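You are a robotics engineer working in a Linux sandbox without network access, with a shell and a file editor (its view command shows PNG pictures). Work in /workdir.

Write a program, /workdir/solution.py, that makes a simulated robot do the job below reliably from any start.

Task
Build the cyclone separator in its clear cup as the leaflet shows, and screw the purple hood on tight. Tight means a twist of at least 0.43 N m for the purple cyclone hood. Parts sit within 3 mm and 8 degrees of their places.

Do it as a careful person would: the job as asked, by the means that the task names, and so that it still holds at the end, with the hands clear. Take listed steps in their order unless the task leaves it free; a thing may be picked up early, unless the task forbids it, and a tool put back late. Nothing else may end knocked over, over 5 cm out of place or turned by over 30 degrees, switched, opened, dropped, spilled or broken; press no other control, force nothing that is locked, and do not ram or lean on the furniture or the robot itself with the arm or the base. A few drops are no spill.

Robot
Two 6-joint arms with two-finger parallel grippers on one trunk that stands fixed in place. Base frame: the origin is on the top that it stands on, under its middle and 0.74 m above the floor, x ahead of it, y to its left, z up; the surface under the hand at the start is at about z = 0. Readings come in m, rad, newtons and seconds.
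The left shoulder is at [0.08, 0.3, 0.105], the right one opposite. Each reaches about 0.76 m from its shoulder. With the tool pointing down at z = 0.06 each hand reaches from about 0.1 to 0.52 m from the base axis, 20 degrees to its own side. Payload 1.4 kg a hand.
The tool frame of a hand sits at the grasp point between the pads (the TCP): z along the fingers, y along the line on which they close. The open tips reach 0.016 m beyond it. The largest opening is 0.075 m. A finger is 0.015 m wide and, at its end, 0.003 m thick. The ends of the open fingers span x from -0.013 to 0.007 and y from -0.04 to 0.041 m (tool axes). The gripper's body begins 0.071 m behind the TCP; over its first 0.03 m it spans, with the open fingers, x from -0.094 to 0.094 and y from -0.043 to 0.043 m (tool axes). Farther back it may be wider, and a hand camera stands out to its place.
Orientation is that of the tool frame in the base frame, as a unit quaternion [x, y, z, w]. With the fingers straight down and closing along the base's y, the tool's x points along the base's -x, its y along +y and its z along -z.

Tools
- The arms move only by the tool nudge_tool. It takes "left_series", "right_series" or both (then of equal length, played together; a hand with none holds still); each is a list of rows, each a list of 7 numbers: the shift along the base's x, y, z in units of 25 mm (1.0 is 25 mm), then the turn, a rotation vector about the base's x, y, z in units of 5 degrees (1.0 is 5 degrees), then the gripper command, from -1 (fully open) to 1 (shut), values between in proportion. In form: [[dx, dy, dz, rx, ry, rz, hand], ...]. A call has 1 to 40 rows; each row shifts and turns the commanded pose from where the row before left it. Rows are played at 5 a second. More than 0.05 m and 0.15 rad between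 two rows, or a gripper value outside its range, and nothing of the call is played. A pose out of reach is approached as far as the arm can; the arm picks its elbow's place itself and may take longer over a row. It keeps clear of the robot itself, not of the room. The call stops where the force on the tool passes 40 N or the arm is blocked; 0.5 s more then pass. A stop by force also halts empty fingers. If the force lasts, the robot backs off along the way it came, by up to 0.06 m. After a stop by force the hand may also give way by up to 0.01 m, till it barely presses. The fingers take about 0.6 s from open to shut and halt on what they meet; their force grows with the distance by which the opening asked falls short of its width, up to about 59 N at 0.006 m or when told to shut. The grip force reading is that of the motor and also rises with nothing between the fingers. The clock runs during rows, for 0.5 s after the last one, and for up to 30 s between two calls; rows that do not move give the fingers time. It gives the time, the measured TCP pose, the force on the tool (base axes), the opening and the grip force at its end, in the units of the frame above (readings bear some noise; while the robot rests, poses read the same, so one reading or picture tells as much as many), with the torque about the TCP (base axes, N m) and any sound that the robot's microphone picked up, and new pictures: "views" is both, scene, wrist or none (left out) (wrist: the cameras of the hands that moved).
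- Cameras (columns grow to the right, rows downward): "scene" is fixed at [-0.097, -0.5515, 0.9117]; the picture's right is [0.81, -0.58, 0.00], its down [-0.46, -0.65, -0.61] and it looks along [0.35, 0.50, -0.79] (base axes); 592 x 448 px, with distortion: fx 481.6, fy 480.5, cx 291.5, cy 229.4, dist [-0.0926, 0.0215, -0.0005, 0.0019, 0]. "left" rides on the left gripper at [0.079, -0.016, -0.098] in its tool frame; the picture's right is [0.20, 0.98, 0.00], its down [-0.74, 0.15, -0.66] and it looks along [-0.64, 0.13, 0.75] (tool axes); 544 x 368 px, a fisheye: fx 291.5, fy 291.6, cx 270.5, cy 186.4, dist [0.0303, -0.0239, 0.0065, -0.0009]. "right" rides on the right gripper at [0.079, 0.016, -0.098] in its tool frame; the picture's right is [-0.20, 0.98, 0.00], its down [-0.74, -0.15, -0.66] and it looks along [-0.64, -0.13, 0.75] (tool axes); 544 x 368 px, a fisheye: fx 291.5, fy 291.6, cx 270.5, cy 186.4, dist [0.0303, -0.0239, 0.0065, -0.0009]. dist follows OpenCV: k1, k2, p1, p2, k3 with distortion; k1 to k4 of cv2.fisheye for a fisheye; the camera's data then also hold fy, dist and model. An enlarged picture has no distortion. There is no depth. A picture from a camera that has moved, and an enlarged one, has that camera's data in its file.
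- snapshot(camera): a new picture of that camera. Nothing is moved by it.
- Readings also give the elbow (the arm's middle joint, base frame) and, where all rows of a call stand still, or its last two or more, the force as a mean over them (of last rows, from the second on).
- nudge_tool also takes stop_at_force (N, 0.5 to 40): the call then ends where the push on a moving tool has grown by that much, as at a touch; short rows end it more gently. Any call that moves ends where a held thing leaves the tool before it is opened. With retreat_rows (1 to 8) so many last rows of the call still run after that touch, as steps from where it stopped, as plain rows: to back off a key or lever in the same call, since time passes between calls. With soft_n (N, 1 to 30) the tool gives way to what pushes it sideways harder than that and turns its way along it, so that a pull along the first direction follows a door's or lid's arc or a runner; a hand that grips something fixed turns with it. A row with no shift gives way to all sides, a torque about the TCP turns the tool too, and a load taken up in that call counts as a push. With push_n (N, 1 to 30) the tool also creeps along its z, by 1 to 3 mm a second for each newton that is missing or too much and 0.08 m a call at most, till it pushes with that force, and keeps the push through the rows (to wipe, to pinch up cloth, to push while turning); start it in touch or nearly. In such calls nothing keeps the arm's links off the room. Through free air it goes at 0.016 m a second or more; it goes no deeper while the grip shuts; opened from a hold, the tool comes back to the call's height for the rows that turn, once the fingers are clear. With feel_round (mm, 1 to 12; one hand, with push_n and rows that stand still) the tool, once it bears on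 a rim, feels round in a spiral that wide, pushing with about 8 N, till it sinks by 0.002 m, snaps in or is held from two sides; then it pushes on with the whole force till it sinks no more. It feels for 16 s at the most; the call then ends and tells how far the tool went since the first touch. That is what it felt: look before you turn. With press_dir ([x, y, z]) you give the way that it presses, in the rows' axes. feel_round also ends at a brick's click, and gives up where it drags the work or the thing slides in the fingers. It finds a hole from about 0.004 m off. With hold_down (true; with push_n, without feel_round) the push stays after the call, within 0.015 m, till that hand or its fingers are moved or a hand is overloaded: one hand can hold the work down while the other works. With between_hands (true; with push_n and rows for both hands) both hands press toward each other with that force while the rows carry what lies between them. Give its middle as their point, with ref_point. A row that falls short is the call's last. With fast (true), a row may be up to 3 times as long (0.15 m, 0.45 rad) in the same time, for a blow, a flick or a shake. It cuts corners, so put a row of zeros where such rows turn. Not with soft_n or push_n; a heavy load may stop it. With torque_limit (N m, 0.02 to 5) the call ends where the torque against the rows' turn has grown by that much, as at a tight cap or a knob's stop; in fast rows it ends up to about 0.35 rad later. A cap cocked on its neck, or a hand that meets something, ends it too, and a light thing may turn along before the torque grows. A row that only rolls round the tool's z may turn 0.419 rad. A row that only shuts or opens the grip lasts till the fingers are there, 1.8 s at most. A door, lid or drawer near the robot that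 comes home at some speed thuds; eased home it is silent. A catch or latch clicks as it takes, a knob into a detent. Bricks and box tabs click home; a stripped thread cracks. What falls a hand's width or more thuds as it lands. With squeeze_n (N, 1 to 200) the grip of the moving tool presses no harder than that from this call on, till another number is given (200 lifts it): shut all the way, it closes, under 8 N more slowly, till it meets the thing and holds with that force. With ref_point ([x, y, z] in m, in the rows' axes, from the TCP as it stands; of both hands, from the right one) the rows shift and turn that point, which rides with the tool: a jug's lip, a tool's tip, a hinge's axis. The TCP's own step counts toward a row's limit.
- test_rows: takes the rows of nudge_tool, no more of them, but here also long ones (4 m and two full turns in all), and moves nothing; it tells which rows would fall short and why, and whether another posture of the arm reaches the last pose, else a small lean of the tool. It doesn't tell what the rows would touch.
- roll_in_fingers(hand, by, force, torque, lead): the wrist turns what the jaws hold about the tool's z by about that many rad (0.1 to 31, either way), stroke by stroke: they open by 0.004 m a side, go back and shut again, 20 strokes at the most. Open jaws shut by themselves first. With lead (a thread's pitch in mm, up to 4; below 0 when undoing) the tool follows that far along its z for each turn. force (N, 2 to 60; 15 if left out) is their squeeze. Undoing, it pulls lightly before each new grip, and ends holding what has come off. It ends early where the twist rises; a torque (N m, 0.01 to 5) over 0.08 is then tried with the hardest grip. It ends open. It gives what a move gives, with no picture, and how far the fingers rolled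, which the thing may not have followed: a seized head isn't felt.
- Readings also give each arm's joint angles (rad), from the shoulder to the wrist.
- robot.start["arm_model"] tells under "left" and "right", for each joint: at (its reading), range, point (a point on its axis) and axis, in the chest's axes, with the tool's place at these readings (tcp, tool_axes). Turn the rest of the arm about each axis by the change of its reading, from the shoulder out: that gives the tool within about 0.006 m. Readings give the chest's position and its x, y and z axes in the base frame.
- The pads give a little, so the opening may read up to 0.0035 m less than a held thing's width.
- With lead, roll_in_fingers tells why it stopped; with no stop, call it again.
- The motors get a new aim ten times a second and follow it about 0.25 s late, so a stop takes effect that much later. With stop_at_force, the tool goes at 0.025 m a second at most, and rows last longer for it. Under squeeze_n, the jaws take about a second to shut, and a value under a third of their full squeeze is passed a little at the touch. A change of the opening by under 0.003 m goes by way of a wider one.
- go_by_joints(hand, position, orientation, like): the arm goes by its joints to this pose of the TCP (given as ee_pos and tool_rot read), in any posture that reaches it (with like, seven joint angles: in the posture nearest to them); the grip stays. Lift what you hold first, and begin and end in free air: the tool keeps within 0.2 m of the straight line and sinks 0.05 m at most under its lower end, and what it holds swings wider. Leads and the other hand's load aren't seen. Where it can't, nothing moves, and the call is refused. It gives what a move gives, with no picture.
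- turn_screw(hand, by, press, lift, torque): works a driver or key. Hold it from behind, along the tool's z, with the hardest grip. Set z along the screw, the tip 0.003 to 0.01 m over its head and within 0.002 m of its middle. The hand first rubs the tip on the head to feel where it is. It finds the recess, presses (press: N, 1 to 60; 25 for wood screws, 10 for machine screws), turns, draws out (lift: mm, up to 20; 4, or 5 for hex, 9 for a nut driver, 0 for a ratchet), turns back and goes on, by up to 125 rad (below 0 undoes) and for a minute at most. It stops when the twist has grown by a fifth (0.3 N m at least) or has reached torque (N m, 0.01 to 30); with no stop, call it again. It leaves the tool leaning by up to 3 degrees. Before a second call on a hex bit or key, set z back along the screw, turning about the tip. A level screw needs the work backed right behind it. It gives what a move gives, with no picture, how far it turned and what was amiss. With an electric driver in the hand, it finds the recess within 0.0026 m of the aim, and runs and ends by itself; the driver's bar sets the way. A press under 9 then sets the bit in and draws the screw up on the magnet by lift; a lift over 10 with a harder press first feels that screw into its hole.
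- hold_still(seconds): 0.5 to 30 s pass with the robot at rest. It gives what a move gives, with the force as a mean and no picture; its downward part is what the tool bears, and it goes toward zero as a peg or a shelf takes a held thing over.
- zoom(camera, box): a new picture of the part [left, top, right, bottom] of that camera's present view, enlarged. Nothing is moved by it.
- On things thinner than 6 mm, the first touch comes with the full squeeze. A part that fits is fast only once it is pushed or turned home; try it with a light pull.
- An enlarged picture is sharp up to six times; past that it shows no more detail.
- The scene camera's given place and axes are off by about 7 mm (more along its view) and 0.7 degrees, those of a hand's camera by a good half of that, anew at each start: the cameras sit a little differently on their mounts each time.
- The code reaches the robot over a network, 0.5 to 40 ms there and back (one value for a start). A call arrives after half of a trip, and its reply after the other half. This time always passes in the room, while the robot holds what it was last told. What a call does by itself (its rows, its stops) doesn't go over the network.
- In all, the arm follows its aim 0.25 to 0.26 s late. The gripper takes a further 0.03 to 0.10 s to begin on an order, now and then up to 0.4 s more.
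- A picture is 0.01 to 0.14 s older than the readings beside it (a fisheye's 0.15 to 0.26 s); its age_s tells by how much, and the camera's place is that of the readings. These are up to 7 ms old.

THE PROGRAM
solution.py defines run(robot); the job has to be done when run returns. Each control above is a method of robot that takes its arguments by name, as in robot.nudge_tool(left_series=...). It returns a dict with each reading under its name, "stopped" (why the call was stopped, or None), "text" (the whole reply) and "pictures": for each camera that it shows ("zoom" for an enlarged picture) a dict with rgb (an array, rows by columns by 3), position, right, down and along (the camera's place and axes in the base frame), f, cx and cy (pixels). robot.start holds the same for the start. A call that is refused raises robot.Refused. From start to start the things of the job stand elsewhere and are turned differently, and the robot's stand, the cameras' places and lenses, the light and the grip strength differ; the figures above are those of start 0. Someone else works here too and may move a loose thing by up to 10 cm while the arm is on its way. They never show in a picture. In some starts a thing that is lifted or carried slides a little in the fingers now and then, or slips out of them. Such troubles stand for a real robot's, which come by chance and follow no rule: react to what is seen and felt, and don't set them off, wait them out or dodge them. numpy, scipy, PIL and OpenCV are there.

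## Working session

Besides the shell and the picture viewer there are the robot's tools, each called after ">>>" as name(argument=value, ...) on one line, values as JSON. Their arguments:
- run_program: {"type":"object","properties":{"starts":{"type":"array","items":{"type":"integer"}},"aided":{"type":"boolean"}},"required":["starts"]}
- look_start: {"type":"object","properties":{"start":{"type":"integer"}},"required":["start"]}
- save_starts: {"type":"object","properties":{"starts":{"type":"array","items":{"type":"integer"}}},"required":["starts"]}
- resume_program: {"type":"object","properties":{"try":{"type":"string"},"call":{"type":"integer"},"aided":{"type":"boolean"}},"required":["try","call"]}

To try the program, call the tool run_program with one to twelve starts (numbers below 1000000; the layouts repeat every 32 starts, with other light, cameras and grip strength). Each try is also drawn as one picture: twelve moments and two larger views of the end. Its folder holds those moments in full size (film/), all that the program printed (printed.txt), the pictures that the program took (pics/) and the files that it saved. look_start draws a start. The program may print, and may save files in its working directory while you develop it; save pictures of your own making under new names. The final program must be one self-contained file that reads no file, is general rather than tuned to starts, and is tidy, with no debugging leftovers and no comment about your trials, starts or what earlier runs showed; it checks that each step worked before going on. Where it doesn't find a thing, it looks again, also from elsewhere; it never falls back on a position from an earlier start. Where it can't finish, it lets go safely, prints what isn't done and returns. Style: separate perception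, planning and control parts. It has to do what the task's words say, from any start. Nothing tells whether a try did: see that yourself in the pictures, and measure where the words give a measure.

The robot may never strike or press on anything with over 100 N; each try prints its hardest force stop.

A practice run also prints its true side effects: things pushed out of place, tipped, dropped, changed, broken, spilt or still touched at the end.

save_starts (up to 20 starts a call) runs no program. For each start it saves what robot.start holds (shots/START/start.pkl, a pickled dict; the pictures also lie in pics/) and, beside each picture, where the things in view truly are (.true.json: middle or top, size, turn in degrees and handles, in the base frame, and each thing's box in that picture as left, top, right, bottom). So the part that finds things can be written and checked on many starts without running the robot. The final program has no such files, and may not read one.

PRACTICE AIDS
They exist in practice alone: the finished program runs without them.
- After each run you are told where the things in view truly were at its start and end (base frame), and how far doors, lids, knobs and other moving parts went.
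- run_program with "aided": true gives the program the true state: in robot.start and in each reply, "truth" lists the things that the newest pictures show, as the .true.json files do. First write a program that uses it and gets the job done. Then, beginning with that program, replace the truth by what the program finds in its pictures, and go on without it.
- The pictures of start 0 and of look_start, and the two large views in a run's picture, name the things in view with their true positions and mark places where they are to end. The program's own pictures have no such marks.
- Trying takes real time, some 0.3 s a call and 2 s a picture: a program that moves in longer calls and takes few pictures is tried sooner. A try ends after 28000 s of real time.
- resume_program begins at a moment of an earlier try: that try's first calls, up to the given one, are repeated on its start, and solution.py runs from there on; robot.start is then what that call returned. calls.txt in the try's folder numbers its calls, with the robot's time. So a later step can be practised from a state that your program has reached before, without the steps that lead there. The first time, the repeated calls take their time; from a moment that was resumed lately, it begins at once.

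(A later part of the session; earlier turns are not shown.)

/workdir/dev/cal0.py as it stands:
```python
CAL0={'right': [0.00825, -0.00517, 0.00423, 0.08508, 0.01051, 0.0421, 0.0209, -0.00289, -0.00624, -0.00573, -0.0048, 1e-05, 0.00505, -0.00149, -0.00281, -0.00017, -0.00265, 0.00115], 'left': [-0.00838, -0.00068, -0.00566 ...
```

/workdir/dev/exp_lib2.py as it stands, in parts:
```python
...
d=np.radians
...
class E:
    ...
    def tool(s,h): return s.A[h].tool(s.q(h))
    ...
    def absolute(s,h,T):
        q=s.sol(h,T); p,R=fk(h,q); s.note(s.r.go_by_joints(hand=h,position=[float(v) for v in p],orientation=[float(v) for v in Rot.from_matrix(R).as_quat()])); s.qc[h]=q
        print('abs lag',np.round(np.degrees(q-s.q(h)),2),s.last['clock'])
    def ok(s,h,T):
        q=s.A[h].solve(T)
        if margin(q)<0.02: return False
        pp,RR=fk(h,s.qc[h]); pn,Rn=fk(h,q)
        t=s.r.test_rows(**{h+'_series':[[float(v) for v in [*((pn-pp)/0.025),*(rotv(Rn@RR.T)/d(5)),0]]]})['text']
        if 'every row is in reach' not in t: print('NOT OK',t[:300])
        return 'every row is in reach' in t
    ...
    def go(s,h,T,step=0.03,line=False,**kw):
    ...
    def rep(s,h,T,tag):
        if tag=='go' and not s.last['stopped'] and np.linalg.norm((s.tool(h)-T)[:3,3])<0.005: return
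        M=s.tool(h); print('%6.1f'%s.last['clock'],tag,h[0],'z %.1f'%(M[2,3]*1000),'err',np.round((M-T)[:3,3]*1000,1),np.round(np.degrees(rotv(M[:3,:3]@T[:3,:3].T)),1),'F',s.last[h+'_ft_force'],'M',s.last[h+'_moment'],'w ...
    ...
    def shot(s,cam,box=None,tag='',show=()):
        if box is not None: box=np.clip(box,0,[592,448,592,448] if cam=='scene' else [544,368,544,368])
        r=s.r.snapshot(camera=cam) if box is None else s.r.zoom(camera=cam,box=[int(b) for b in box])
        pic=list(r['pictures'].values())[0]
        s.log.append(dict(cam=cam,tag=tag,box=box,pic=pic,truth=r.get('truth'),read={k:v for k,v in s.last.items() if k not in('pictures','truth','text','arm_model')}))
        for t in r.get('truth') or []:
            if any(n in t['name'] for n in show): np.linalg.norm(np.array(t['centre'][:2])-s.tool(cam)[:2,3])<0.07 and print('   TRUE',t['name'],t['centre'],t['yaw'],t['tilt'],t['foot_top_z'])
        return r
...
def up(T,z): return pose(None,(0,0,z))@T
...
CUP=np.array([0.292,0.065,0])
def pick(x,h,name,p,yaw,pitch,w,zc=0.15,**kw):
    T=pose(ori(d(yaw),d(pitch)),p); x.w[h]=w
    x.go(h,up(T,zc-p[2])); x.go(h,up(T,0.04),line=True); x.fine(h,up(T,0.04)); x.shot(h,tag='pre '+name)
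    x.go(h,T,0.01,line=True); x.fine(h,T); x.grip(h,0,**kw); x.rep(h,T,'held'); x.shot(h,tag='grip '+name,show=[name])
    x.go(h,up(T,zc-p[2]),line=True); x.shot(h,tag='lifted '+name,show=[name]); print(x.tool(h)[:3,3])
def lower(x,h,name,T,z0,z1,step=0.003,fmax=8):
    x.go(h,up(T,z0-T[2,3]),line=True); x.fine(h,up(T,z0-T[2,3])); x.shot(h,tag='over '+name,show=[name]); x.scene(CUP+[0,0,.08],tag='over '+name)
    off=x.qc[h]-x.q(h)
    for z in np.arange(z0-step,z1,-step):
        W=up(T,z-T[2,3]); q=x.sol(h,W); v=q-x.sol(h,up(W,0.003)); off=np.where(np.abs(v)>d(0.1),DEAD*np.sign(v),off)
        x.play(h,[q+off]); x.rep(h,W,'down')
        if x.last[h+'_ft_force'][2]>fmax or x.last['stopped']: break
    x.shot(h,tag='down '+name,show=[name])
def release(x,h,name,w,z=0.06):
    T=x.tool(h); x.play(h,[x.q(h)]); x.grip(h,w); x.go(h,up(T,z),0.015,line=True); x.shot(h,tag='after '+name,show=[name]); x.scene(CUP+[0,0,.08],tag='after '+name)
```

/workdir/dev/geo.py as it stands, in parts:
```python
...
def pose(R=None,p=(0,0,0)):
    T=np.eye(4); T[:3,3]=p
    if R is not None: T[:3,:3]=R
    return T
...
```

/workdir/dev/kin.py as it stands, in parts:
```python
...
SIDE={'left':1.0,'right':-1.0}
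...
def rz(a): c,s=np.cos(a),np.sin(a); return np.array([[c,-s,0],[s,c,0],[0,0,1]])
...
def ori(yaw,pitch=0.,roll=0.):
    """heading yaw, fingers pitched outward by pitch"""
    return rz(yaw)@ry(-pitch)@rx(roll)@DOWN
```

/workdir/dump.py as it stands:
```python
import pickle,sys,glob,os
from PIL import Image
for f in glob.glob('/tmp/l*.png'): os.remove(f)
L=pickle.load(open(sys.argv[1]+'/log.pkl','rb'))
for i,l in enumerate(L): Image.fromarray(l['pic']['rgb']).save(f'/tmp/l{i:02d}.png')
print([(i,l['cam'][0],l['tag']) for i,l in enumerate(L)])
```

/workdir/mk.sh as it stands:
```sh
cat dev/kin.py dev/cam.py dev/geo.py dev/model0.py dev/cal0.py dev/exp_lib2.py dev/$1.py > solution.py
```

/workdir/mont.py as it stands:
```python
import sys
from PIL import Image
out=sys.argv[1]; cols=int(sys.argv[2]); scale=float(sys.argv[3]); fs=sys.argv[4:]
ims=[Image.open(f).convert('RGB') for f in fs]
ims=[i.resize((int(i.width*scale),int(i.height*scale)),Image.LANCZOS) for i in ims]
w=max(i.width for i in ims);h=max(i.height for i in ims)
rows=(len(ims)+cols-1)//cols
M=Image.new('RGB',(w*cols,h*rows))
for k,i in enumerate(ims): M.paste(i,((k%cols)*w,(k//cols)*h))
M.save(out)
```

```bash
cd /workdir && grep -v '^ *$' runs/014_start0/printed.txt | cut -c1-170 | head -70; python3 dump.py runs/014_start0; head -5 runs/014_start0/calls.txt;  tail -3 runs/014_start0/calls.txt
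```

```text
   TRUE mesh shroud [0.295, 0.062, 0.086] 34.0 4 [0.056, 0.117]
abs lag [-0.01  0.25 -0.63  0.37 -0.12  0.11] 130.5
   TRUE mesh shroud [0.295, 0.062, 0.086] 34.0 4 [0.056, 0.117]
 136.0 fine[0.6] l z 61.5 err [-0.1  0.6 -0.5] [-0. -0.  0.] F [1.1, 0.4, 1.1] M [0.0, 0.03, 0.03] w 0.0399 0.1 
 137.5 fine[0.7] l z 23.6 err [0.7 0.1 1.6] [ 0.   0.1 -0. ] F [0.3, 0.1, 3.3] M [0.05, 0.07, 0.02] w 0.0399 0.0 
   grip 0 0.0144 58.8
 138.9 held l z 23.8 err [1.3 1.4 1.8] [ 0.4 -0.   0.1] F [0.9, 1.5, 2.7] M [-0.02, 0.16, -0.03] w 0.0144 58.8 
   TRUE white cone deck [0.455, 0.442, 0.01] 142.0 0 [0.0, 0.02]
   TRUE white cone deck [0.455, 0.441, 0.153] 142.0 1 [0.142, 0.164]
[0.45389389 0.44119247 0.16720121]
 145.9 fine[0.9] l z 141.4 err [-0.3 -0.8  1.4] [-0.3 -0.  -0.3] F [1.2, -2.0, 1.2] M [0.02, 0.02, -0.01] w 0.0144 59.1 
   TRUE white cone deck [0.292, 0.064, 0.128] 90.0 0 [0.118, 0.138]
 146.7 down l z 137.2 err [0.1 0.5 1.2] [ 0.1 -0.1 -0.1] F [1.5, -1.2, 0.9] M [-0.01, 0.0, -0.01] w 0.0144 59.3 
 147.5 down l z 132.2 err [-0.6  1.2  0.2] [0.3 0.1 0.1] F [0.9, 0.3, 0.9] M [0.01, 0.03, -0.02] w 0.0144 58.8 
 148.2 down l z 128.4 err [ 0.3 -0.8  0.4] [-0.1 -0.2  0. ] F [1.6, -0.8, 1.1] M [0.04, 0.04, -0.02] w 0.0144 59.2 
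 148.9 down l z 125.2 err [ 0.9 -1.3  1.2] [-0.2 -0.4 -0.1] F [2.1, -0.8, 0.4] M [-0.01, 0.05, 0.0] w 0.0144 58.9 
 149.7 down l z 122.5 err [ 1.1 -1.5  2.5] [-0.3 -0.4  0. ] F [0.6, -0.7, -0.1] M [0.01, 0.04, -0.05] w 0.0144 58.6 
 150.4 down l z 120.3 err [ 1.6 -2.   4.3] [-0.7 -0.8  0. ] F [1.9, -2.0, 2.9] M [-0.03, 0.01, -0.02] w 0.0144 59.0 
 151.2 down l z 119.6 err [ 1.3 -2.6  7.6] [-0.8 -0.8 -0.1] F [0.5, 0.2, 4.7] M [-0.12, -0.11, -0.04] w 0.0144 59.0 
 151.9 down l z 119.2 err [ 1.8 -3.2 11.2] [-1.2 -1.2 -0.1] F [-0.5, 0.2, 4.2] M [-0.18, -0.08, -0.05] w 0.0144 58.9 
 152.6 down l z 117.7 err [ 1.2 -2.7 13.7] [-1.6 -1.5  0. ] F [-0.9, 1.1, 7.4] M [-0.27, -0.1, -0.04] w 0.0144 58.8 
   TRUE white cone deck [0.295, 0.062, 0.106] 90.0 3 [0.093, 0.119]
   grip 0.03 0.0303 0.0
   TRUE white cone deck [0.294, 0.062, 0.104] 90.0 4 [0.089, 0.12]
 160.9 fine[1.1] l z 99.1 err [ 0.9 -0.7  1.1] [-0.2 -0.2  0. ] F [-0.1, -0.9, 1.1] M [0.02, -0.02, 0.01] w 0.0451 0.1 
 162.7 fine[0.7] l z 55.8 err [-0.7  0.1 -2.2] [ 0.5  0.1 -0.1] F [-0.7, -0.3, 1.1] M [-0.01, -0.01, 0.0] w 0.0451 0.1 
   grip 0 0.0232 11.0
 165.3 held l z 52.3 err [-1.1  1.3 -5.7] [ 0.9  0.2 -0.2] F [0.4, 0.3, 0.4] M [-0.01, -0.01, -0.06] w 0.0232 11.0 
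   TRUE yellow cyclone cone [0.13, 0.036, 0.027] -100.0 0 [0.0, 0.054]
   TRUE yellow cyclone cone [0.131, 0.035, 0.112] -100.0 0 [0.085, 0.139]
[0.13094154 0.03725987 0.13788364]
 172.3 fine[0.4] l z 171.0 err [-0.4 -0.1  1. ] [ 0.1  0.1 -0.2] F [0.9, -1.6, 1.6] M [0.01, 0.01, -0.02] w 0.0231 11.9 
   TRUE white cone deck [0.294, 0.062, 0.104] 90.0 4 [0.089, 0.12]
   TRUE yellow cyclone cone [0.264, 0.045, 0.146] -70.0 1 [0.119, 0.173]
 173.1 down l z 163.2 err [ 0.6 -0.1  1.2] [-0.1 -0.2  0.2] F [1.1, -1.7, 0.8] M [-0.01, 0.02, 0.01] w 0.0231 11.7 
 173.8 down l z 154.7 err [-0.5  0.2  0.7] [-0.  -0.1  0.2] F [1.1, -1.8, 0.5] M [0.02, 0.03, -0.01] w 0.0231 11.8 
 174.6 down l z 146.7 err [-0.1 -0.8  0.7] [-0.1 -0.1  0.2] F [1.7, -0.9, 0.7] M [0.01, -0.01, -0.01] w 0.0231 11.3 
 175.3 down l z 139.9 err [-1.2 -0.2  1.9] [-0.1 -0.2  0. ] F [1.4, -0.8, 0.8] M [0.02, 0.03, -0.01] w 0.0231 12.4 
 176.0 down l z 131.1 err [-0.9 -0.4  1.1] [-0.1 -0.2  0. ] F [0.5, -0.7, 0.8] M [0.04, 0.06, 0.01] w 0.0231 12.1 
 176.8 down l z 123.6 err [-0.5 -0.8  1.6] [-0.2 -0.2  0. ] F [1.2, -1.0, -0.5] M [0.0, 0.06, -0.01] w 0.0231 12.0 
   TRUE white cone deck [0.294, 0.063, 0.104] 90.0 4 [0.089, 0.12]
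   TRUE yellow cyclone cone [0.263, 0.045, 0.098] -70.0 1 [0.071, 0.126]
   grip 0.03 0.0303 0.0
   TRUE white cone deck [0.293, 0.063, 0.104] 90.0 4 [0.089, 0.12]
   TRUE yellow cyclone cone [0.263, 0.045, 0.097] -70.0 4 [0.069, 0.125]
 191.9 fine[1.6, 2.0, 0.8] l z 98.0 err [ 0.5 -0.6  0. ] [-0.2 -0.3 -0. ] F [0.5, -0.1, 0.8] M [-0.02, 0.01, 0.03] w 0.0454 0.0 
 193.7 fine[0.9] l z 57.6 err [ 0.6 -0.6 -0.4] [0.  0.1 0.1] F [0.8, 0.3, 0.7] M [-0.02, -0.01, 0.02] w 0.0454 0.1 
   grip 0 0.0223 16.5
 196.4 held l z 56.7 err [ 0.4 -0.5 -1.3] [0.2 0.4 0.1] F [-0.7, -1.1, 1.4] M [-0.05, 0.02, -0.03] w 0.0223 16.5 
   TRUE yellow cyclone cone [0.217, 0.243, 0.027] 12.0 1 [0.0, 0.054]
   TRUE yellow cyclone cone [0.217, 0.244, 0.109] 12.0 1 [0.081, 0.136]
[0.21745149 0.24393289 0.13815339]
 207.4 fine[1.3, 0.9] l z 170.7 err [-0.5 -0.8  0.7] [-0.  -0.  -0.2] F [1.9, -1.0, 1.5] M [-0.02, 0.01, -0.01] w 0.0223 16.3 
   TRUE white cone deck [0.293, 0.063, 0.104] 90.0 4 [0.089, 0.12]
   TRUE yellow cyclone cone [0.262, 0.081, 0.141] -84.0 0 [0.114, 0.168]
   TRUE yellow cyclone cone [0.263, 0.045, 0.097] -70.0 4 [0.069, 0.125]
 208.2 down l z 162.3 err [ 0.1 -0.4  0.3] [-0.  -0.  -0.1] F [0.6, -0.7, 1.5] M [0.02, 0.03, 0.01] w 0.0223 17.2 
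 208.9 down l z 155.0 err [ 0.3 -0.5  1. ] [-0.  -0.1 -0.1] F [1.0, -0.8, 2.0] M [0.01, 0.01, -0.02] w 0.0223 16.2 
 209.6 down l z 146.7 err [-0.2  0.2  0.7] [ 0.   0.  -0.1] F [1.0, -0.8, 0.7] M [0.02, -0.04, 0.0] w 0.0223 16.8 
 210.4 down l z 140.0 err [-0.1 -0.3  2. ] [-0.2 -0.1 -0.1] F [1.2, -1.6, 1.5] M [0.03, 0.03, 0.03] w 0.0223 16.8 
 211.1 down l z 132.7 err [ 0.6 -1.4  2.7] [-0.4 -0.4 -0.1] F [1.0, -2.1, 0.4] M [0.0, 0.03, -0.01] w 0.0223 16.2 
 211.8 down l z 125.8 err [ 1.3 -1.2  3.8] [-0.6 -0.5 -0. ] F [0.0, -1.3, 2.8] M [0.01, 0.03, 0.01] w 0.0223 16.6 
   TRUE white cone deck [0.293, 0.063, 0.104] 90.0 4 [0.089, 0.12]
   TRUE yellow cyclone cone [0.263, 0.08, 0.095] -84.0 1 [0.068, 0.123]
   TRUE yellow cyclone cone [0.263, 0.045, 0.097] -69.0 4 [0.069, 0.125]
   grip 0.03 0.0301 0.1
   TRUE white cone deck [0.293, 0.063, 0.104] 90.0 4 [0.089, 0.12]
   TRUE yellow cyclone cone [0.263, 0.08, 0.095] -84.0 4 [0.067, 0.123]
   TRUE yellow cyclone cone [0.263, 0.045, 0.097] -69.0 4 [0.069, 0.125]
abs lag [ 0.11 -0.34  0.44 -0.39 -0.   -0.  ] 220.6
[(0, 'l', 'resumed'), (1, 'l', 'abs'), (2, 'l', 'pre deck'), (3, 'l', 'grip deck'), (4, 'l', 'lifted deck'), (5, 'l', 'over deck'), (6, 's', 'over deck'), (7, 'l', 'down deck'), (8, 'l', 'after deck'), (9, 's', 'after deck'), (10, 'l', 'pre cone'), (11, 'l', 'grip cone'), (12, 'l', 'lifted cone'), (13, 'l', 'over cone'), (14, 's', 'over cone'), (15, 'l', 'down cone'), (16, 'l', 'after cone'), (17, 's', 'after cone'), (18, 'l', 'pre cone'), (19, 'l', 'grip cone'), (20, 'l', 'lifted cone'), (21, 'l', 'over cone'), (22, 's', 'over cone'), (23, 'l', 'down cone'), (24, 'l', 'after cone'), (25, 's', 'after cone'), (26, 'r', 'pre cone'), (27, 'r', 'grip cone'), (28, 'r', 'lifted cone'), (29, 'r', 'over cone'), (30, 's', 'over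 cone'), (31, 'r', 'down cone'), (32, 'r', 'after cone'), (33, 's', 'after cone'), (34, 'r', 'pre cone'), (35, 'r', 'grip cone'), (36, 'r', 'lifted cone'), (37, 'r', 'over cone'), (38, 's', 'over cone'), (39, 'r', 'down cone'), (40, 'r', 'after cone'), (41, 's', 'after cone')]
1 1.8 s nudge_tool
2 3.7 s nudge_tool
3 6.4 s nudge_tool
4 9.0 s nudge_tool
5 10.7 s nudge_tool
301 282.4 s snapshot
302 282.4 s zoom
303 283.4 s nudge_tool
```

```bash
cd /workdir && python3 mont.py /tmp/m.png 4 0.8 /tmp/l1[0-7].png /tmp/l3[4-9].png /tmp/l4[01].png; grep -v '^ *$' runs/014_start0/printed.txt | cut -c1-170 | tail -22
```

```text
[0.44488223 0.0193393  0.13909487]
 274.2 fine[2.0, 0.7] r z 168.2 err [ 0.7  0.  -1.8] [-0.2  0.1  0.1] F [-0.4, 2.3, -0.4] M [-0.03, 0.02, -0.01] w 0.0222 16.2 
   TRUE white cone deck [0.293, 0.064, 0.104] 87.0 4 [0.089, 0.12]
   TRUE yellow cyclone cone [0.264, 0.082, 0.095] -87.0 4 [0.067, 0.123]
   TRUE yellow cyclone cone [0.262, 0.048, 0.096] -72.0 4 [0.068, 0.125]
   TRUE yellow cyclone cone [0.292, 0.029, 0.099] -158.0 4 [0.071, 0.127]
   TRUE yellow cyclone cone [0.322, 0.049, 0.142] 95.0 0 [0.115, 0.169]
 275.0 down r z 159.7 err [-0.2  0.1 -2.3] [-0.3  0.1  0.2] F [1.3, 1.4, 1.0] M [0.01, 0.07, -0.01] w 0.0222 16.2 
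 275.8 down r z 152.4 err [ 0.4 -0.6 -1.6] [-0.3  0.1  0.1] F [1.3, 1.8, 0.7] M [-0.01, -0.01, 0.0] w 0.0222 16.7 
 276.5 down r z 144.9 err [ 0.2 -0.9 -1.1] [-0.3  0.1  0.1] F [2.5, 3.7, 0.5] M [-0.05, 0.01, -0.02] w 0.0222 16.0 
 277.2 down r z 136.9 err [ 0.6 -2.  -1.1] [-0.6  0.  -0. ] F [1.2, 1.9, 0.6] M [0.0, 0.02, -0.04] w 0.0222 16.5 
 278.0 down r z 130.6 err [ 1.4 -2.6  0.6] [-0.8 -0.2 -0.2] F [1.7, 1.7, 1.1] M [-0.03, 0.03, -0.02] w 0.0222 16.3 
 278.7 down r z 126.0 err [ 1.5 -2.9  4. ] [-0.5 -0.5 -0.2] F [-0.9, 2.0, 3.6] M [-0.09, 0.03, 0.0] w 0.0222 16.3 
   TRUE white cone deck [0.294, 0.064, 0.104] 88.0 4 [0.089, 0.12]
   TRUE yellow cyclone cone [0.263, 0.047, 0.097] -71.0 4 [0.068, 0.125]
   TRUE yellow cyclone cone [0.293, 0.029, 0.099] -157.0 4 [0.071, 0.127]
   TRUE yellow cyclone cone [0.324, 0.046, 0.101] 94.0 1 [0.073, 0.128]
   grip 0.03 0.0303 0.1
   TRUE white cone deck [0.294, 0.064, 0.104] 89.0 4 [0.089, 0.12]
   TRUE yellow cyclone cone [0.263, 0.047, 0.097] -71.0 4 [0.068, 0.125]
   TRUE yellow cyclone cone [0.293, 0.029, 0.099] -157.0 4 [0.071, 0.127]
   TRUE yellow cyclone cone [0.324, 0.045, 0.1] 95.0 4 [0.072, 0.128]
```

View /tmp/m.png

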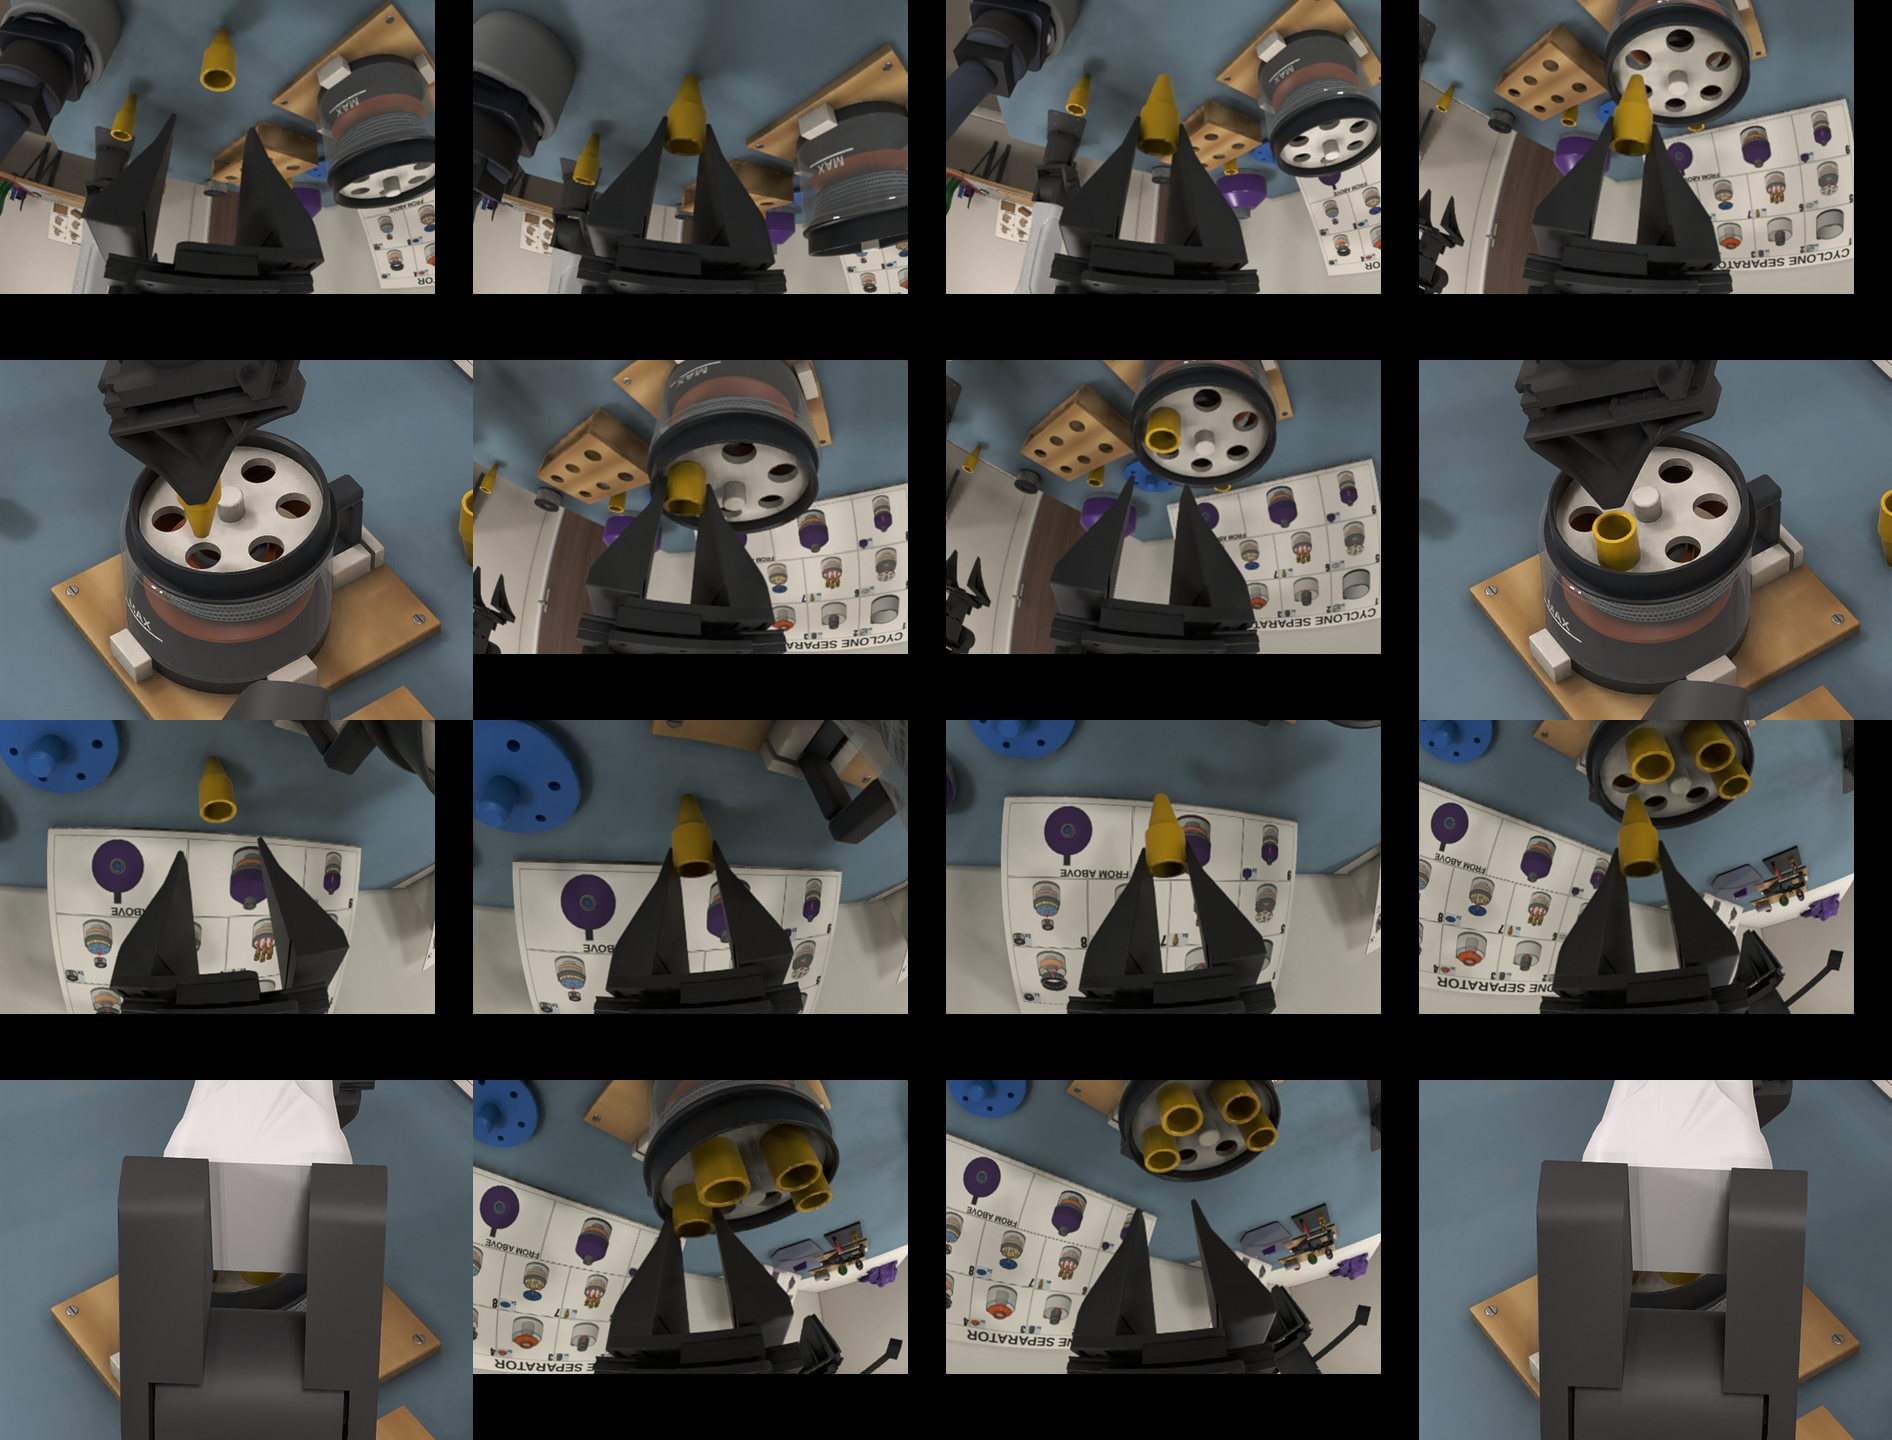

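```bash
cd /workdir
cat > dev/e9.py <<'E'
def head(h,p): return np.degrees(np.arctan2(p[1]-0.3*SIDE[h],p[0]-0.06))
def cone(x,h,p,dy,pitch,a):
    for dy in dy:
        y=head(h,p)+dy
        if x.ok(h,pose(ori(d(y),d(pitch)),(*p,0.058))) and x.ok(h,pose(ori(d(y),d(pitch)),(*p,0.12))): break
    else: return
    print('cone',p,dy)
    x.go(h,pose(ori(d(head(h,p)),d(pitch)),(*(np.array([0.06,-0.3])+(rz(d(head(h,p)))@[0.24,0,0])[:2]),0.17)))
    pick(x,h,'cone',(*p,0.058),y,pitch,0.045,zc=0.12,squeeze_n=15)
    x.go(h,pose(ori(d(head(h,p)),d(pitch)),(*(np.array([0.06,-0.3])+(rz(d(head(h,p)))@[0.24,0,0])[:2]),0.19)))
    T=pose(ori(d(head(h,CUP)),d(pitch)),CUP+[0,0,0.195]+rz(d(a))@[0.035,0,0]); x.go(h,T)
    lower(x,h,'cone',T,0.17,0.115,step=0.016,fmax=5); release(x,h,'cone',0.03,0.05)
    x.go(h,pose(ori(d(head(h,CUP)),d(25)),CUP+[0,0,0.19]))
def script(x,robot):
    h='right'; x.scene=lambda *a,**k:None
    x.absolute(h,up(x.tool(h),-0.002)); x.shot(h,show=['shroud'],tag='abs'); x.w[h]=0
    u=np.array([0.6,-0.8,0]); R=ori(d(45),d(22))
    x.go(h,pose(R,CUP+u*0.08+[0,0,0.16])); x.go(h,pose(R,CUP+u*0.08+[0,0,0.119]),line=True); x.go(h,pose(R,CUP+u*0.056+[0,0,0.119]),0.004,line=True); x.rep(h,pose(R,CUP+u*0.056+[0,0,0.119]),'push')
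    x.go(h,pose(R,CUP+u*0.07+[0,0,0.18]),line=True); x.shot(h,show=['shroud'],tag='pushed')
    cone(x,h,(0.076,-0.092),(-60,-80,-40,60),25,90); cone(x,h,(0.172,-0.335),(60,-60,80,-80,90,-90),25,30)
E
sh mk.sh e9
```

```text
(no output)
```

>>> resume_program(try="runs/014_start0", call=303, aided=true)

```text
start 0: the program ran to its end; ended at 324 s after 40 calls; force stops 0; side effects: none; picture: runs/015_start0/film.png
truly, at the start (base frame, m): grey dust tube middle [0.443, 0.103, 0.034], turned 120.0 degrees; orange dust skirt middle [0.258, 0.349, 0.014], turned 76.0 degrees; mesh shroud middle [0.442, 0.268, 0.025], turned 62.0 degrees; white cone deck middle [0.455, 0.441, 0.01], turned 142.0 degrees; yellow cyclone cone middle [0.076, -0.092, 0.027], turned 170.0 degrees; yellow cyclone cone middle [0.217, 0.243, 0.027], turned 12.0 degrees; yellow cyclone cone middle [0.13, 0.036, 0.027], turned -100.0 degrees; yellow cyclone cone middle [0.346, -0.145, 0.027], turned 173.0 degrees; yellow cyclone cone middle [0.172, -0.335, 0.027], turned -73.0 degrees; yellow cyclone cone middle [0.445, 0.02, 0.027], turned 63.0 degrees; blue vortex disc middle [0.427, -0.1, 0.018], turned -90.0 degrees; small pleated cartridge middle [0.301, -0.335, 0.015], turned 140.0 degrees; purple cyclone hood middle [0.489, -0.269, 0.053], turned -121.0 degrees; cone stand middle [0.282, -0.13, 0.02], turned -90.0 degrees; clear cyclone cup middle [0.308, 0.065, 0.049], turned -90.0 degrees; cyclone leaflet middle [0.636, 0.065, 0.133], turned -90.0 degrees
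truly, at the end (base frame, m): grey dust tube middle [0.293, 0.064, 0.048], turned 115.0 degrees; orange dust skirt middle [0.293, 0.064, 0.059], turned 20.0 degrees; mesh shroud middle [0.295, 0.062, 0.086], turned 35.0 degrees; white cone deck middle [0.294, 0.064, 0.104], turned 89.0 degrees; yellow cyclone cone middle [0.295, 0.099, 0.095], turned -159.0 degrees; yellow cyclone cone middle [0.264, 0.082, 0.095], turned -84.0 degrees; yellow cyclone cone middle [0.263, 0.047, 0.097], turned -70.0 degrees; yellow cyclone cone middle [0.293, 0.029, 0.099], turned -156.0 degrees; yellow cyclone cone middle [0.172, -0.335, 0.027], turned -73.0 degrees; yellow cyclone cone middle [0.324, 0.046, 0.1], turned 97.0 degrees; blue vortex disc middle [0.427, -0.1, 0.018], turned -90.0 degrees; small pleated cartridge middle [0.301, -0.335, 0.015], turned 140.0 degrees; purple cyclone hood middle [0.489, -0.269, 0.053], turned -121.0 degrees; clear cyclone cup middle [0.308, 0.065, 0.049], turned -90.0 degrees; cone stand middle [0.282, -0.13, 0.02], turned -90.0 degrees; bearing block middle [0.247, 0.588, 0.022], turned -90.0 degrees
```

```bash
cd /workdir && grep -v '^ *$' runs/015_start0/printed.txt | grep -v 'TRUE yellow'| cut -c1-400 ; python3 dump.py runs/015_start0;tail -1 runs/015_start0/calls.txt; python3 mont.py /tmp/m.png 4 0.8 /tmp/l0*.png
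```

```text
abs lag [ 0.   -0.09  0.49 -0.17  0.12  0.  ] 284.2
   TRUE mesh shroud [0.295, 0.062, 0.086] 34.0 4 [0.056, 0.117]
 289.4 push r z 119.1 err [ 3.7 -1.1  0.1] [-0.1 -0.9 -0.3] F [0.3, -2.9, 0.1] M [0.03, -0.01, 0.04] w 0.0 45.2 
   TRUE mesh shroud [0.295, 0.062, 0.086] 35.0 4 [0.056, 0.116]
cone (0.076, -0.092) -60
 298.5 fine[0.5] r z 99.4 err [0.5 0.2 1.4] [ 0.3 -0.1 -0. ] F [-0.3, 0.9, 0.9] M [0.01, 0.03, -0.04] w 0.0453 0.0 
 300.2 fine[1.1] r z 56.7 err [-0.4 -1.1 -1.3] [-0.4 -0.1  0. ] F [0.5, 0.4, 1.7] M [-0.06, -0.02, 0.02] w 0.0453 0.1 
   grip 0 0.0225 16.9
 302.8 held r z 55.2 err [-0.4 -0.8 -2.8] [-0.4 -0.2 -0.1] F [0.4, 0.4, 1.2] M [0.0, 0.01, -0.01] w 0.0225 16.9 
[ 0.07689044 -0.09391402  0.11960072]
 316.5 fine[1.4, 1.2, 1.6] r z 170.0 err [-0.3 -0.1 -0. ] [-0.   0.3  0. ] F [-0.8, -0.1, -0.4] M [-0.03, 0.0, -0.03] w 0.0221 16.3 
   TRUE white cone deck [0.294, 0.064, 0.104] 88.0 4 [0.089, 0.12]
 317.4 down r z 151.4 err [ 0.5  1.1 -2.6] [-0.3 -0.  -0. ] F [2.6, 2.6, 2.1] M [-0.01, 0.0, 0.02] w 0.0221 15.9 
 318.4 down r z 136.1 err [ 1.8 -1.6 -1.9] [-0.5 -0.3 -0.4] F [1.3, 1.6, 0.3] M [-0.01, 0.05, -0.01] w 0.0221 16.4 
 319.3 down r z 126.2 err [ 2.  -2.1  4.2] [-0.2 -0.7 -0.5] F [0.7, 1.5, 3.6] M [-0.09, 0.01, -0.02] w 0.0221 16.0 
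   TRUE white cone deck [0.294, 0.064, 0.104] 89.0 4 [0.089, 0.12]
   grip 0.03 0.0304 0.0
   TRUE white cone deck [0.294, 0.064, 0.104] 89.0 4 [0.089, 0.12]
NOT OK right hand would fall short: row 1 (row 1: the arm would meet the robot's body; short by 0.147 m and 0.087 rad; no clear posture reaches the last pose from here; it does with the tool turned by [-0.175, 0.192, -0.017] rad about the base axes)
NOT OK right hand would fall short: row 1 (row 1: the arm would meet the robot's body; short by 0.021 m and 0.105 rad; no clear posture reaches the last pose from here; it does with the tool turned by [-0.052, 0.227, -0.105] rad about the base axes)
[(0, 'r', 'abs'), (1, 'r', 'pushed'), (2, 'r', 'pre cone'), (3, 'r', 'grip cone'), (4, 'r', 'lifted cone'), (5, 'r', 'over cone'), (6, 'r', 'down cone'), (7, 'r', 'after cone')]
343 324.5 s test_rows
```

View /tmp/m.png

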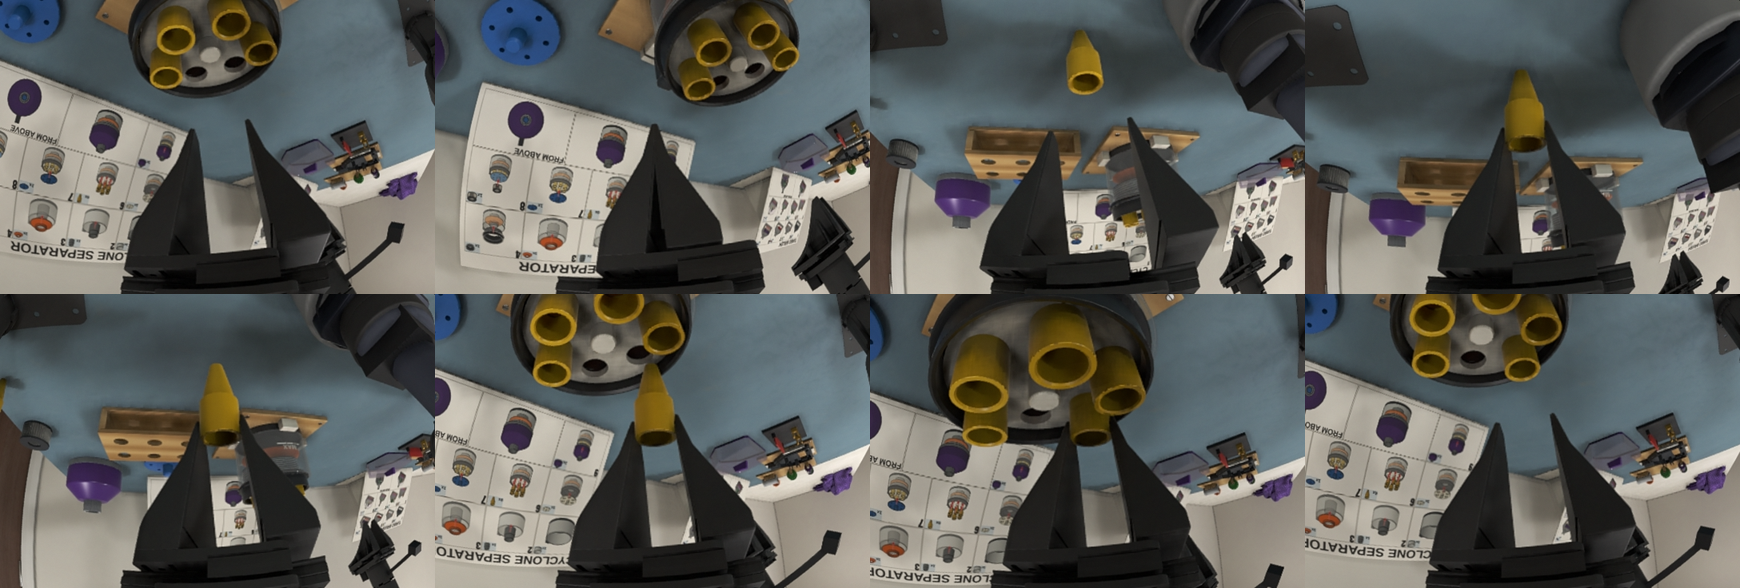

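```bash
cd /workdir && python3 dump.py runs/006_start0 | cut -c1-900; python3 mont.py /tmp/m.png 3 1.0 /tmp/l00.png /tmp/l01.png /tmp/l02.png /tmp/l03.png /tmp/l1[0-4].png
```

```text
[(0, 's', ''), (1, 's', 'grey dust tube'), (2, 's', 'orange dust skirt'), (3, 's', 'mesh shroud'), (4, 's', 'white cone deck'), (5, 's', 'yellow cyclone cone'), (6, 's', 'yellow cyclone cone'), (7, 's', 'yellow cyclone cone'), (8, 's', 'yellow cyclone cone'), (9, 's', 'yellow cyclone cone'), (10, 's', 'yellow cyclone cone'), (11, 's', 'blue vortex disc'), (12, 's', 'small pleated cartridge'), (13, 's', 'purple cyclone hood'), (14, 's', 'cone stand'), (15, 's', 'clear cyclone cup'), (16, 's', 'cyclone leaflet'), (17, 'r', 'cal'), (18, 'r', 'cal'), (19, 'r', 'cal'), (20, 'r', 'cal'), (21, 'r', 'cal'), (22, 'r', 'cal'), (23, 'r', 'cal'), (24, 'r', 'cal'), (25, 'r', 'cal'), (26, 'r', 'cal'), (27, 'r', 'cal'), (28, 'r', 'cal'), (29, 'r', 'cal'), (30, 'r', 'cal'), (31, 'r', 'cal'), (32, 'r', 'cal'), (33, 'r', 'cal'), (34, 'r', 'cal'), (35, 'r', 'cal'), (36, 'r', 'cal'), (37, 'r', 'cal'), (38, 
```

View /tmp/m.png

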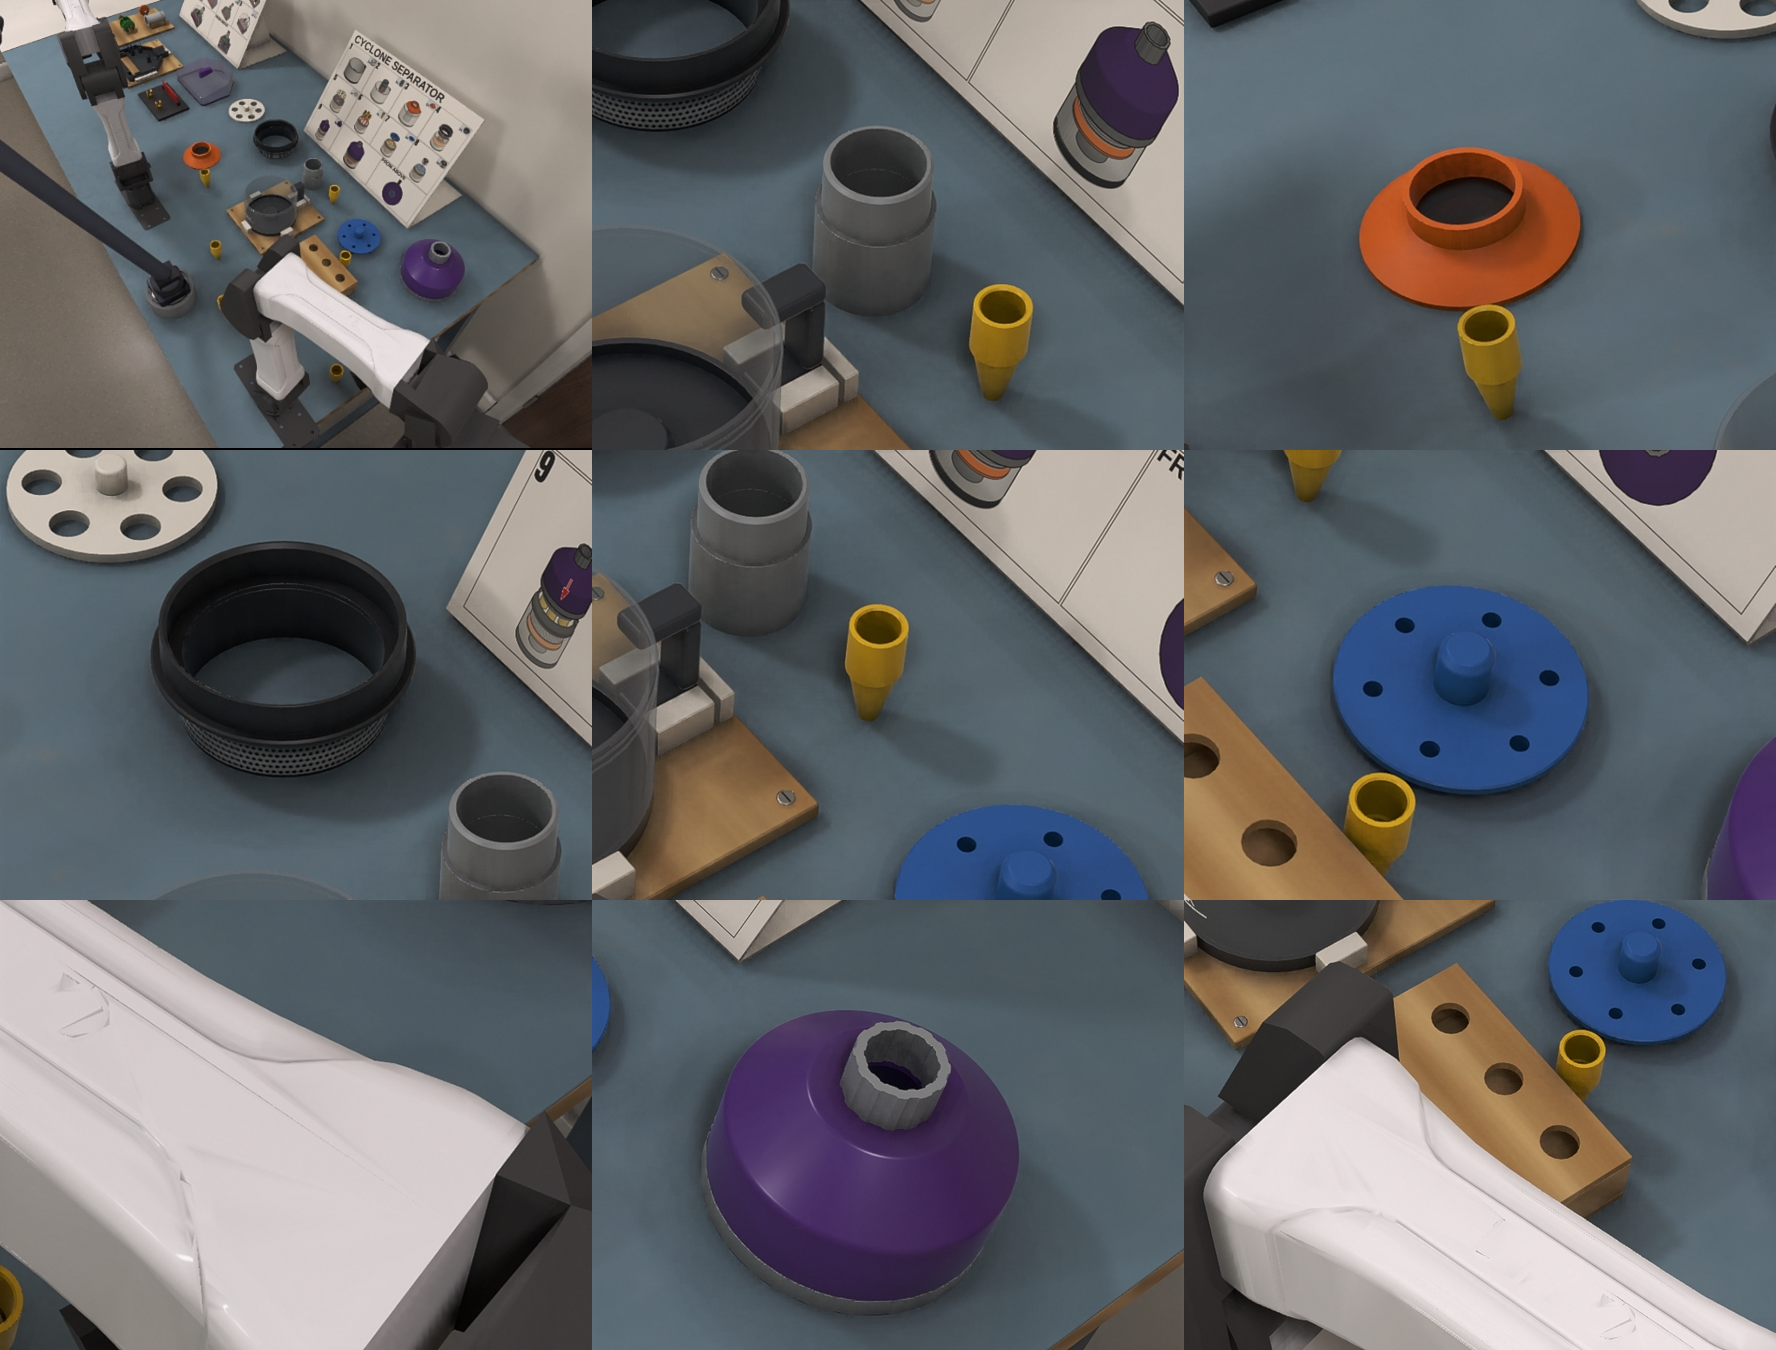

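```bash
cd /workdir && cat > dev/e10.py <<'E'
def head(h,p): return np.degrees(np.arctan2(p[1]-0.3*SIDE[h],p[0]-0.06))
def tru(x,h,name):
    r=x.shot(h,tag='look '+name,show=[name]); return [t for t in r['truth'] if name in t['name']][0]
def script(x,robot):
    h='right'; x.scene=lambda *a,**k:None
    x.absolute(h,up(x.tool(h),-0.002)); x.w[h]=0
    u=np.array([0.55,-0.83,0]); R=ori(d(45),d(22))
    x.go(h,pose(R,CUP+u*0.08+[0,0,0.16])); x.go(h,pose(R,CUP+u*0.08+[0,0,0.119]),line=True)
    for r in (0.056,0.050,0.044):
        x.go(h,pose(R,CUP+u*r+[0,0,0.119]),0.004,line=True); x.rep(h,pose(R,CUP+u*r+[0,0,0.119]),'push')
        if tru(x,h,'shroud')['tilt']<2: break
    x.go(h,pose(R,CUP+u*0.075+[0,0,0.13]),line=True); x.go(h,pose(R,CUP+u*0.03+[0,0,0.18]),line=True)
    t=tru(x,h,'deck'); tru(x,h,'shroud'); C=np.array([*t['centre'][:2],0])
    pick(x,h,'disc',(0.427,-0.1,0.036),10,22,0.05,zc=0.17,squeeze_n=200)
    y=10+((t['yaw']+90+30)%60-30)+60
    T=pose(ori(d(y),d(22)),C+[0,0,0.175]); x.go(h,T)
    lower(x,h,'disc',T,0.17,0.13,step=0.004,fmax=8); release(x,h,'disc',0.04,0.025)
    x.go(h,pose(ori(d(30),d(27)),(0.3,-0.1,0.2)))
    pick(x,h,'cartridge',(0.301,-0.335,0.03),-8,24,0.075,zc=0.2)
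    T=pose(ori(d(58),d(24)),C+[0,0,0.195]); x.go(h,T)
    lower(x,h,'cartridge',T,0.19,0.14,step=0.004,fmax=8)
E
sh mk.sh e10
```

```text
(no output)
```

>>> resume_program(try="runs/015_start0", call=343, aided=true)

```text
start 0: the program ran to its end; ended at 396 s after 70 calls; force stops 0; side effects: cy filter is still touched; picture: runs/016_start0/film.png
truly, at the start (base frame, m): grey dust tube middle [0.443, 0.103, 0.034], turned 120.0 degrees; orange dust skirt middle [0.258, 0.349, 0.014], turned 76.0 degrees; mesh shroud middle [0.442, 0.268, 0.025], turned 62.0 degrees; white cone deck middle [0.455, 0.441, 0.01], turned 142.0 degrees; yellow cyclone cone middle [0.076, -0.092, 0.027], turned 170.0 degrees; yellow cyclone cone middle [0.217, 0.243, 0.027], turned 12.0 degrees; yellow cyclone cone middle [0.13, 0.036, 0.027], turned -100.0 degrees; yellow cyclone cone middle [0.346, -0.145, 0.027], turned 173.0 degrees; yellow cyclone cone middle [0.172, -0.335, 0.027], turned -73.0 degrees; yellow cyclone cone middle [0.445, 0.02, 0.027], turned 63.0 degrees; blue vortex disc middle [0.427, -0.1, 0.018], turned -90.0 degrees; small pleated cartridge middle [0.301, -0.335, 0.015], turned 140.0 degrees; purple cyclone hood middle [0.489, -0.269, 0.053], turned -121.0 degrees; cone stand middle [0.282, -0.13, 0.02], turned -90.0 degrees; clear cyclone cup middle [0.308, 0.065, 0.049], turned -90.0 degrees; cyclone leaflet middle [0.636, 0.065, 0.133], turned -90.0 degrees
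truly, at the end (base frame, m): grey dust tube middle [0.292, 0.065, 0.048], turned 115.0 degrees; orange dust skirt middle [0.292, 0.064, 0.059], turned 20.0 degrees; mesh shroud middle [0.294, 0.063, 0.086], turned 34.0 degrees; white cone deck middle [0.293, 0.065, 0.104], turned 89.0 degrees; yellow cyclone cone middle [0.264, 0.048, 0.097], turned -69.0 degrees; yellow cyclone cone middle [0.294, 0.03, 0.099], turned -155.0 degrees; yellow cyclone cone middle [0.172, -0.335, 0.027], turned -73.0 degrees; blue vortex disc middle [0.294, 0.066, 0.133], turned -31.0 degrees; small pleated cartridge middle [0.293, 0.067, 0.145], turned -154.0 degrees; purple cyclone hood middle [0.489, -0.269, 0.053], turned -121.0 degrees; clear cyclone cup middle [0.307, 0.065, 0.049], turned -90.0 degrees; cone stand middle [0.282, -0.13, 0.02], turned -90.0 degrees; bearing block middle [0.247, 0.588, 0.022], turned -90.0 degrees; red comb middle [0.302, 0.62, 0.024], turned -90.0 degrees; clear turbo brush cover middle [0.426, 0.62, 0.029], turned -90.0 degrees; comb board middle [0.272, 0.62, 0.011], turned -90.0 degrees
```

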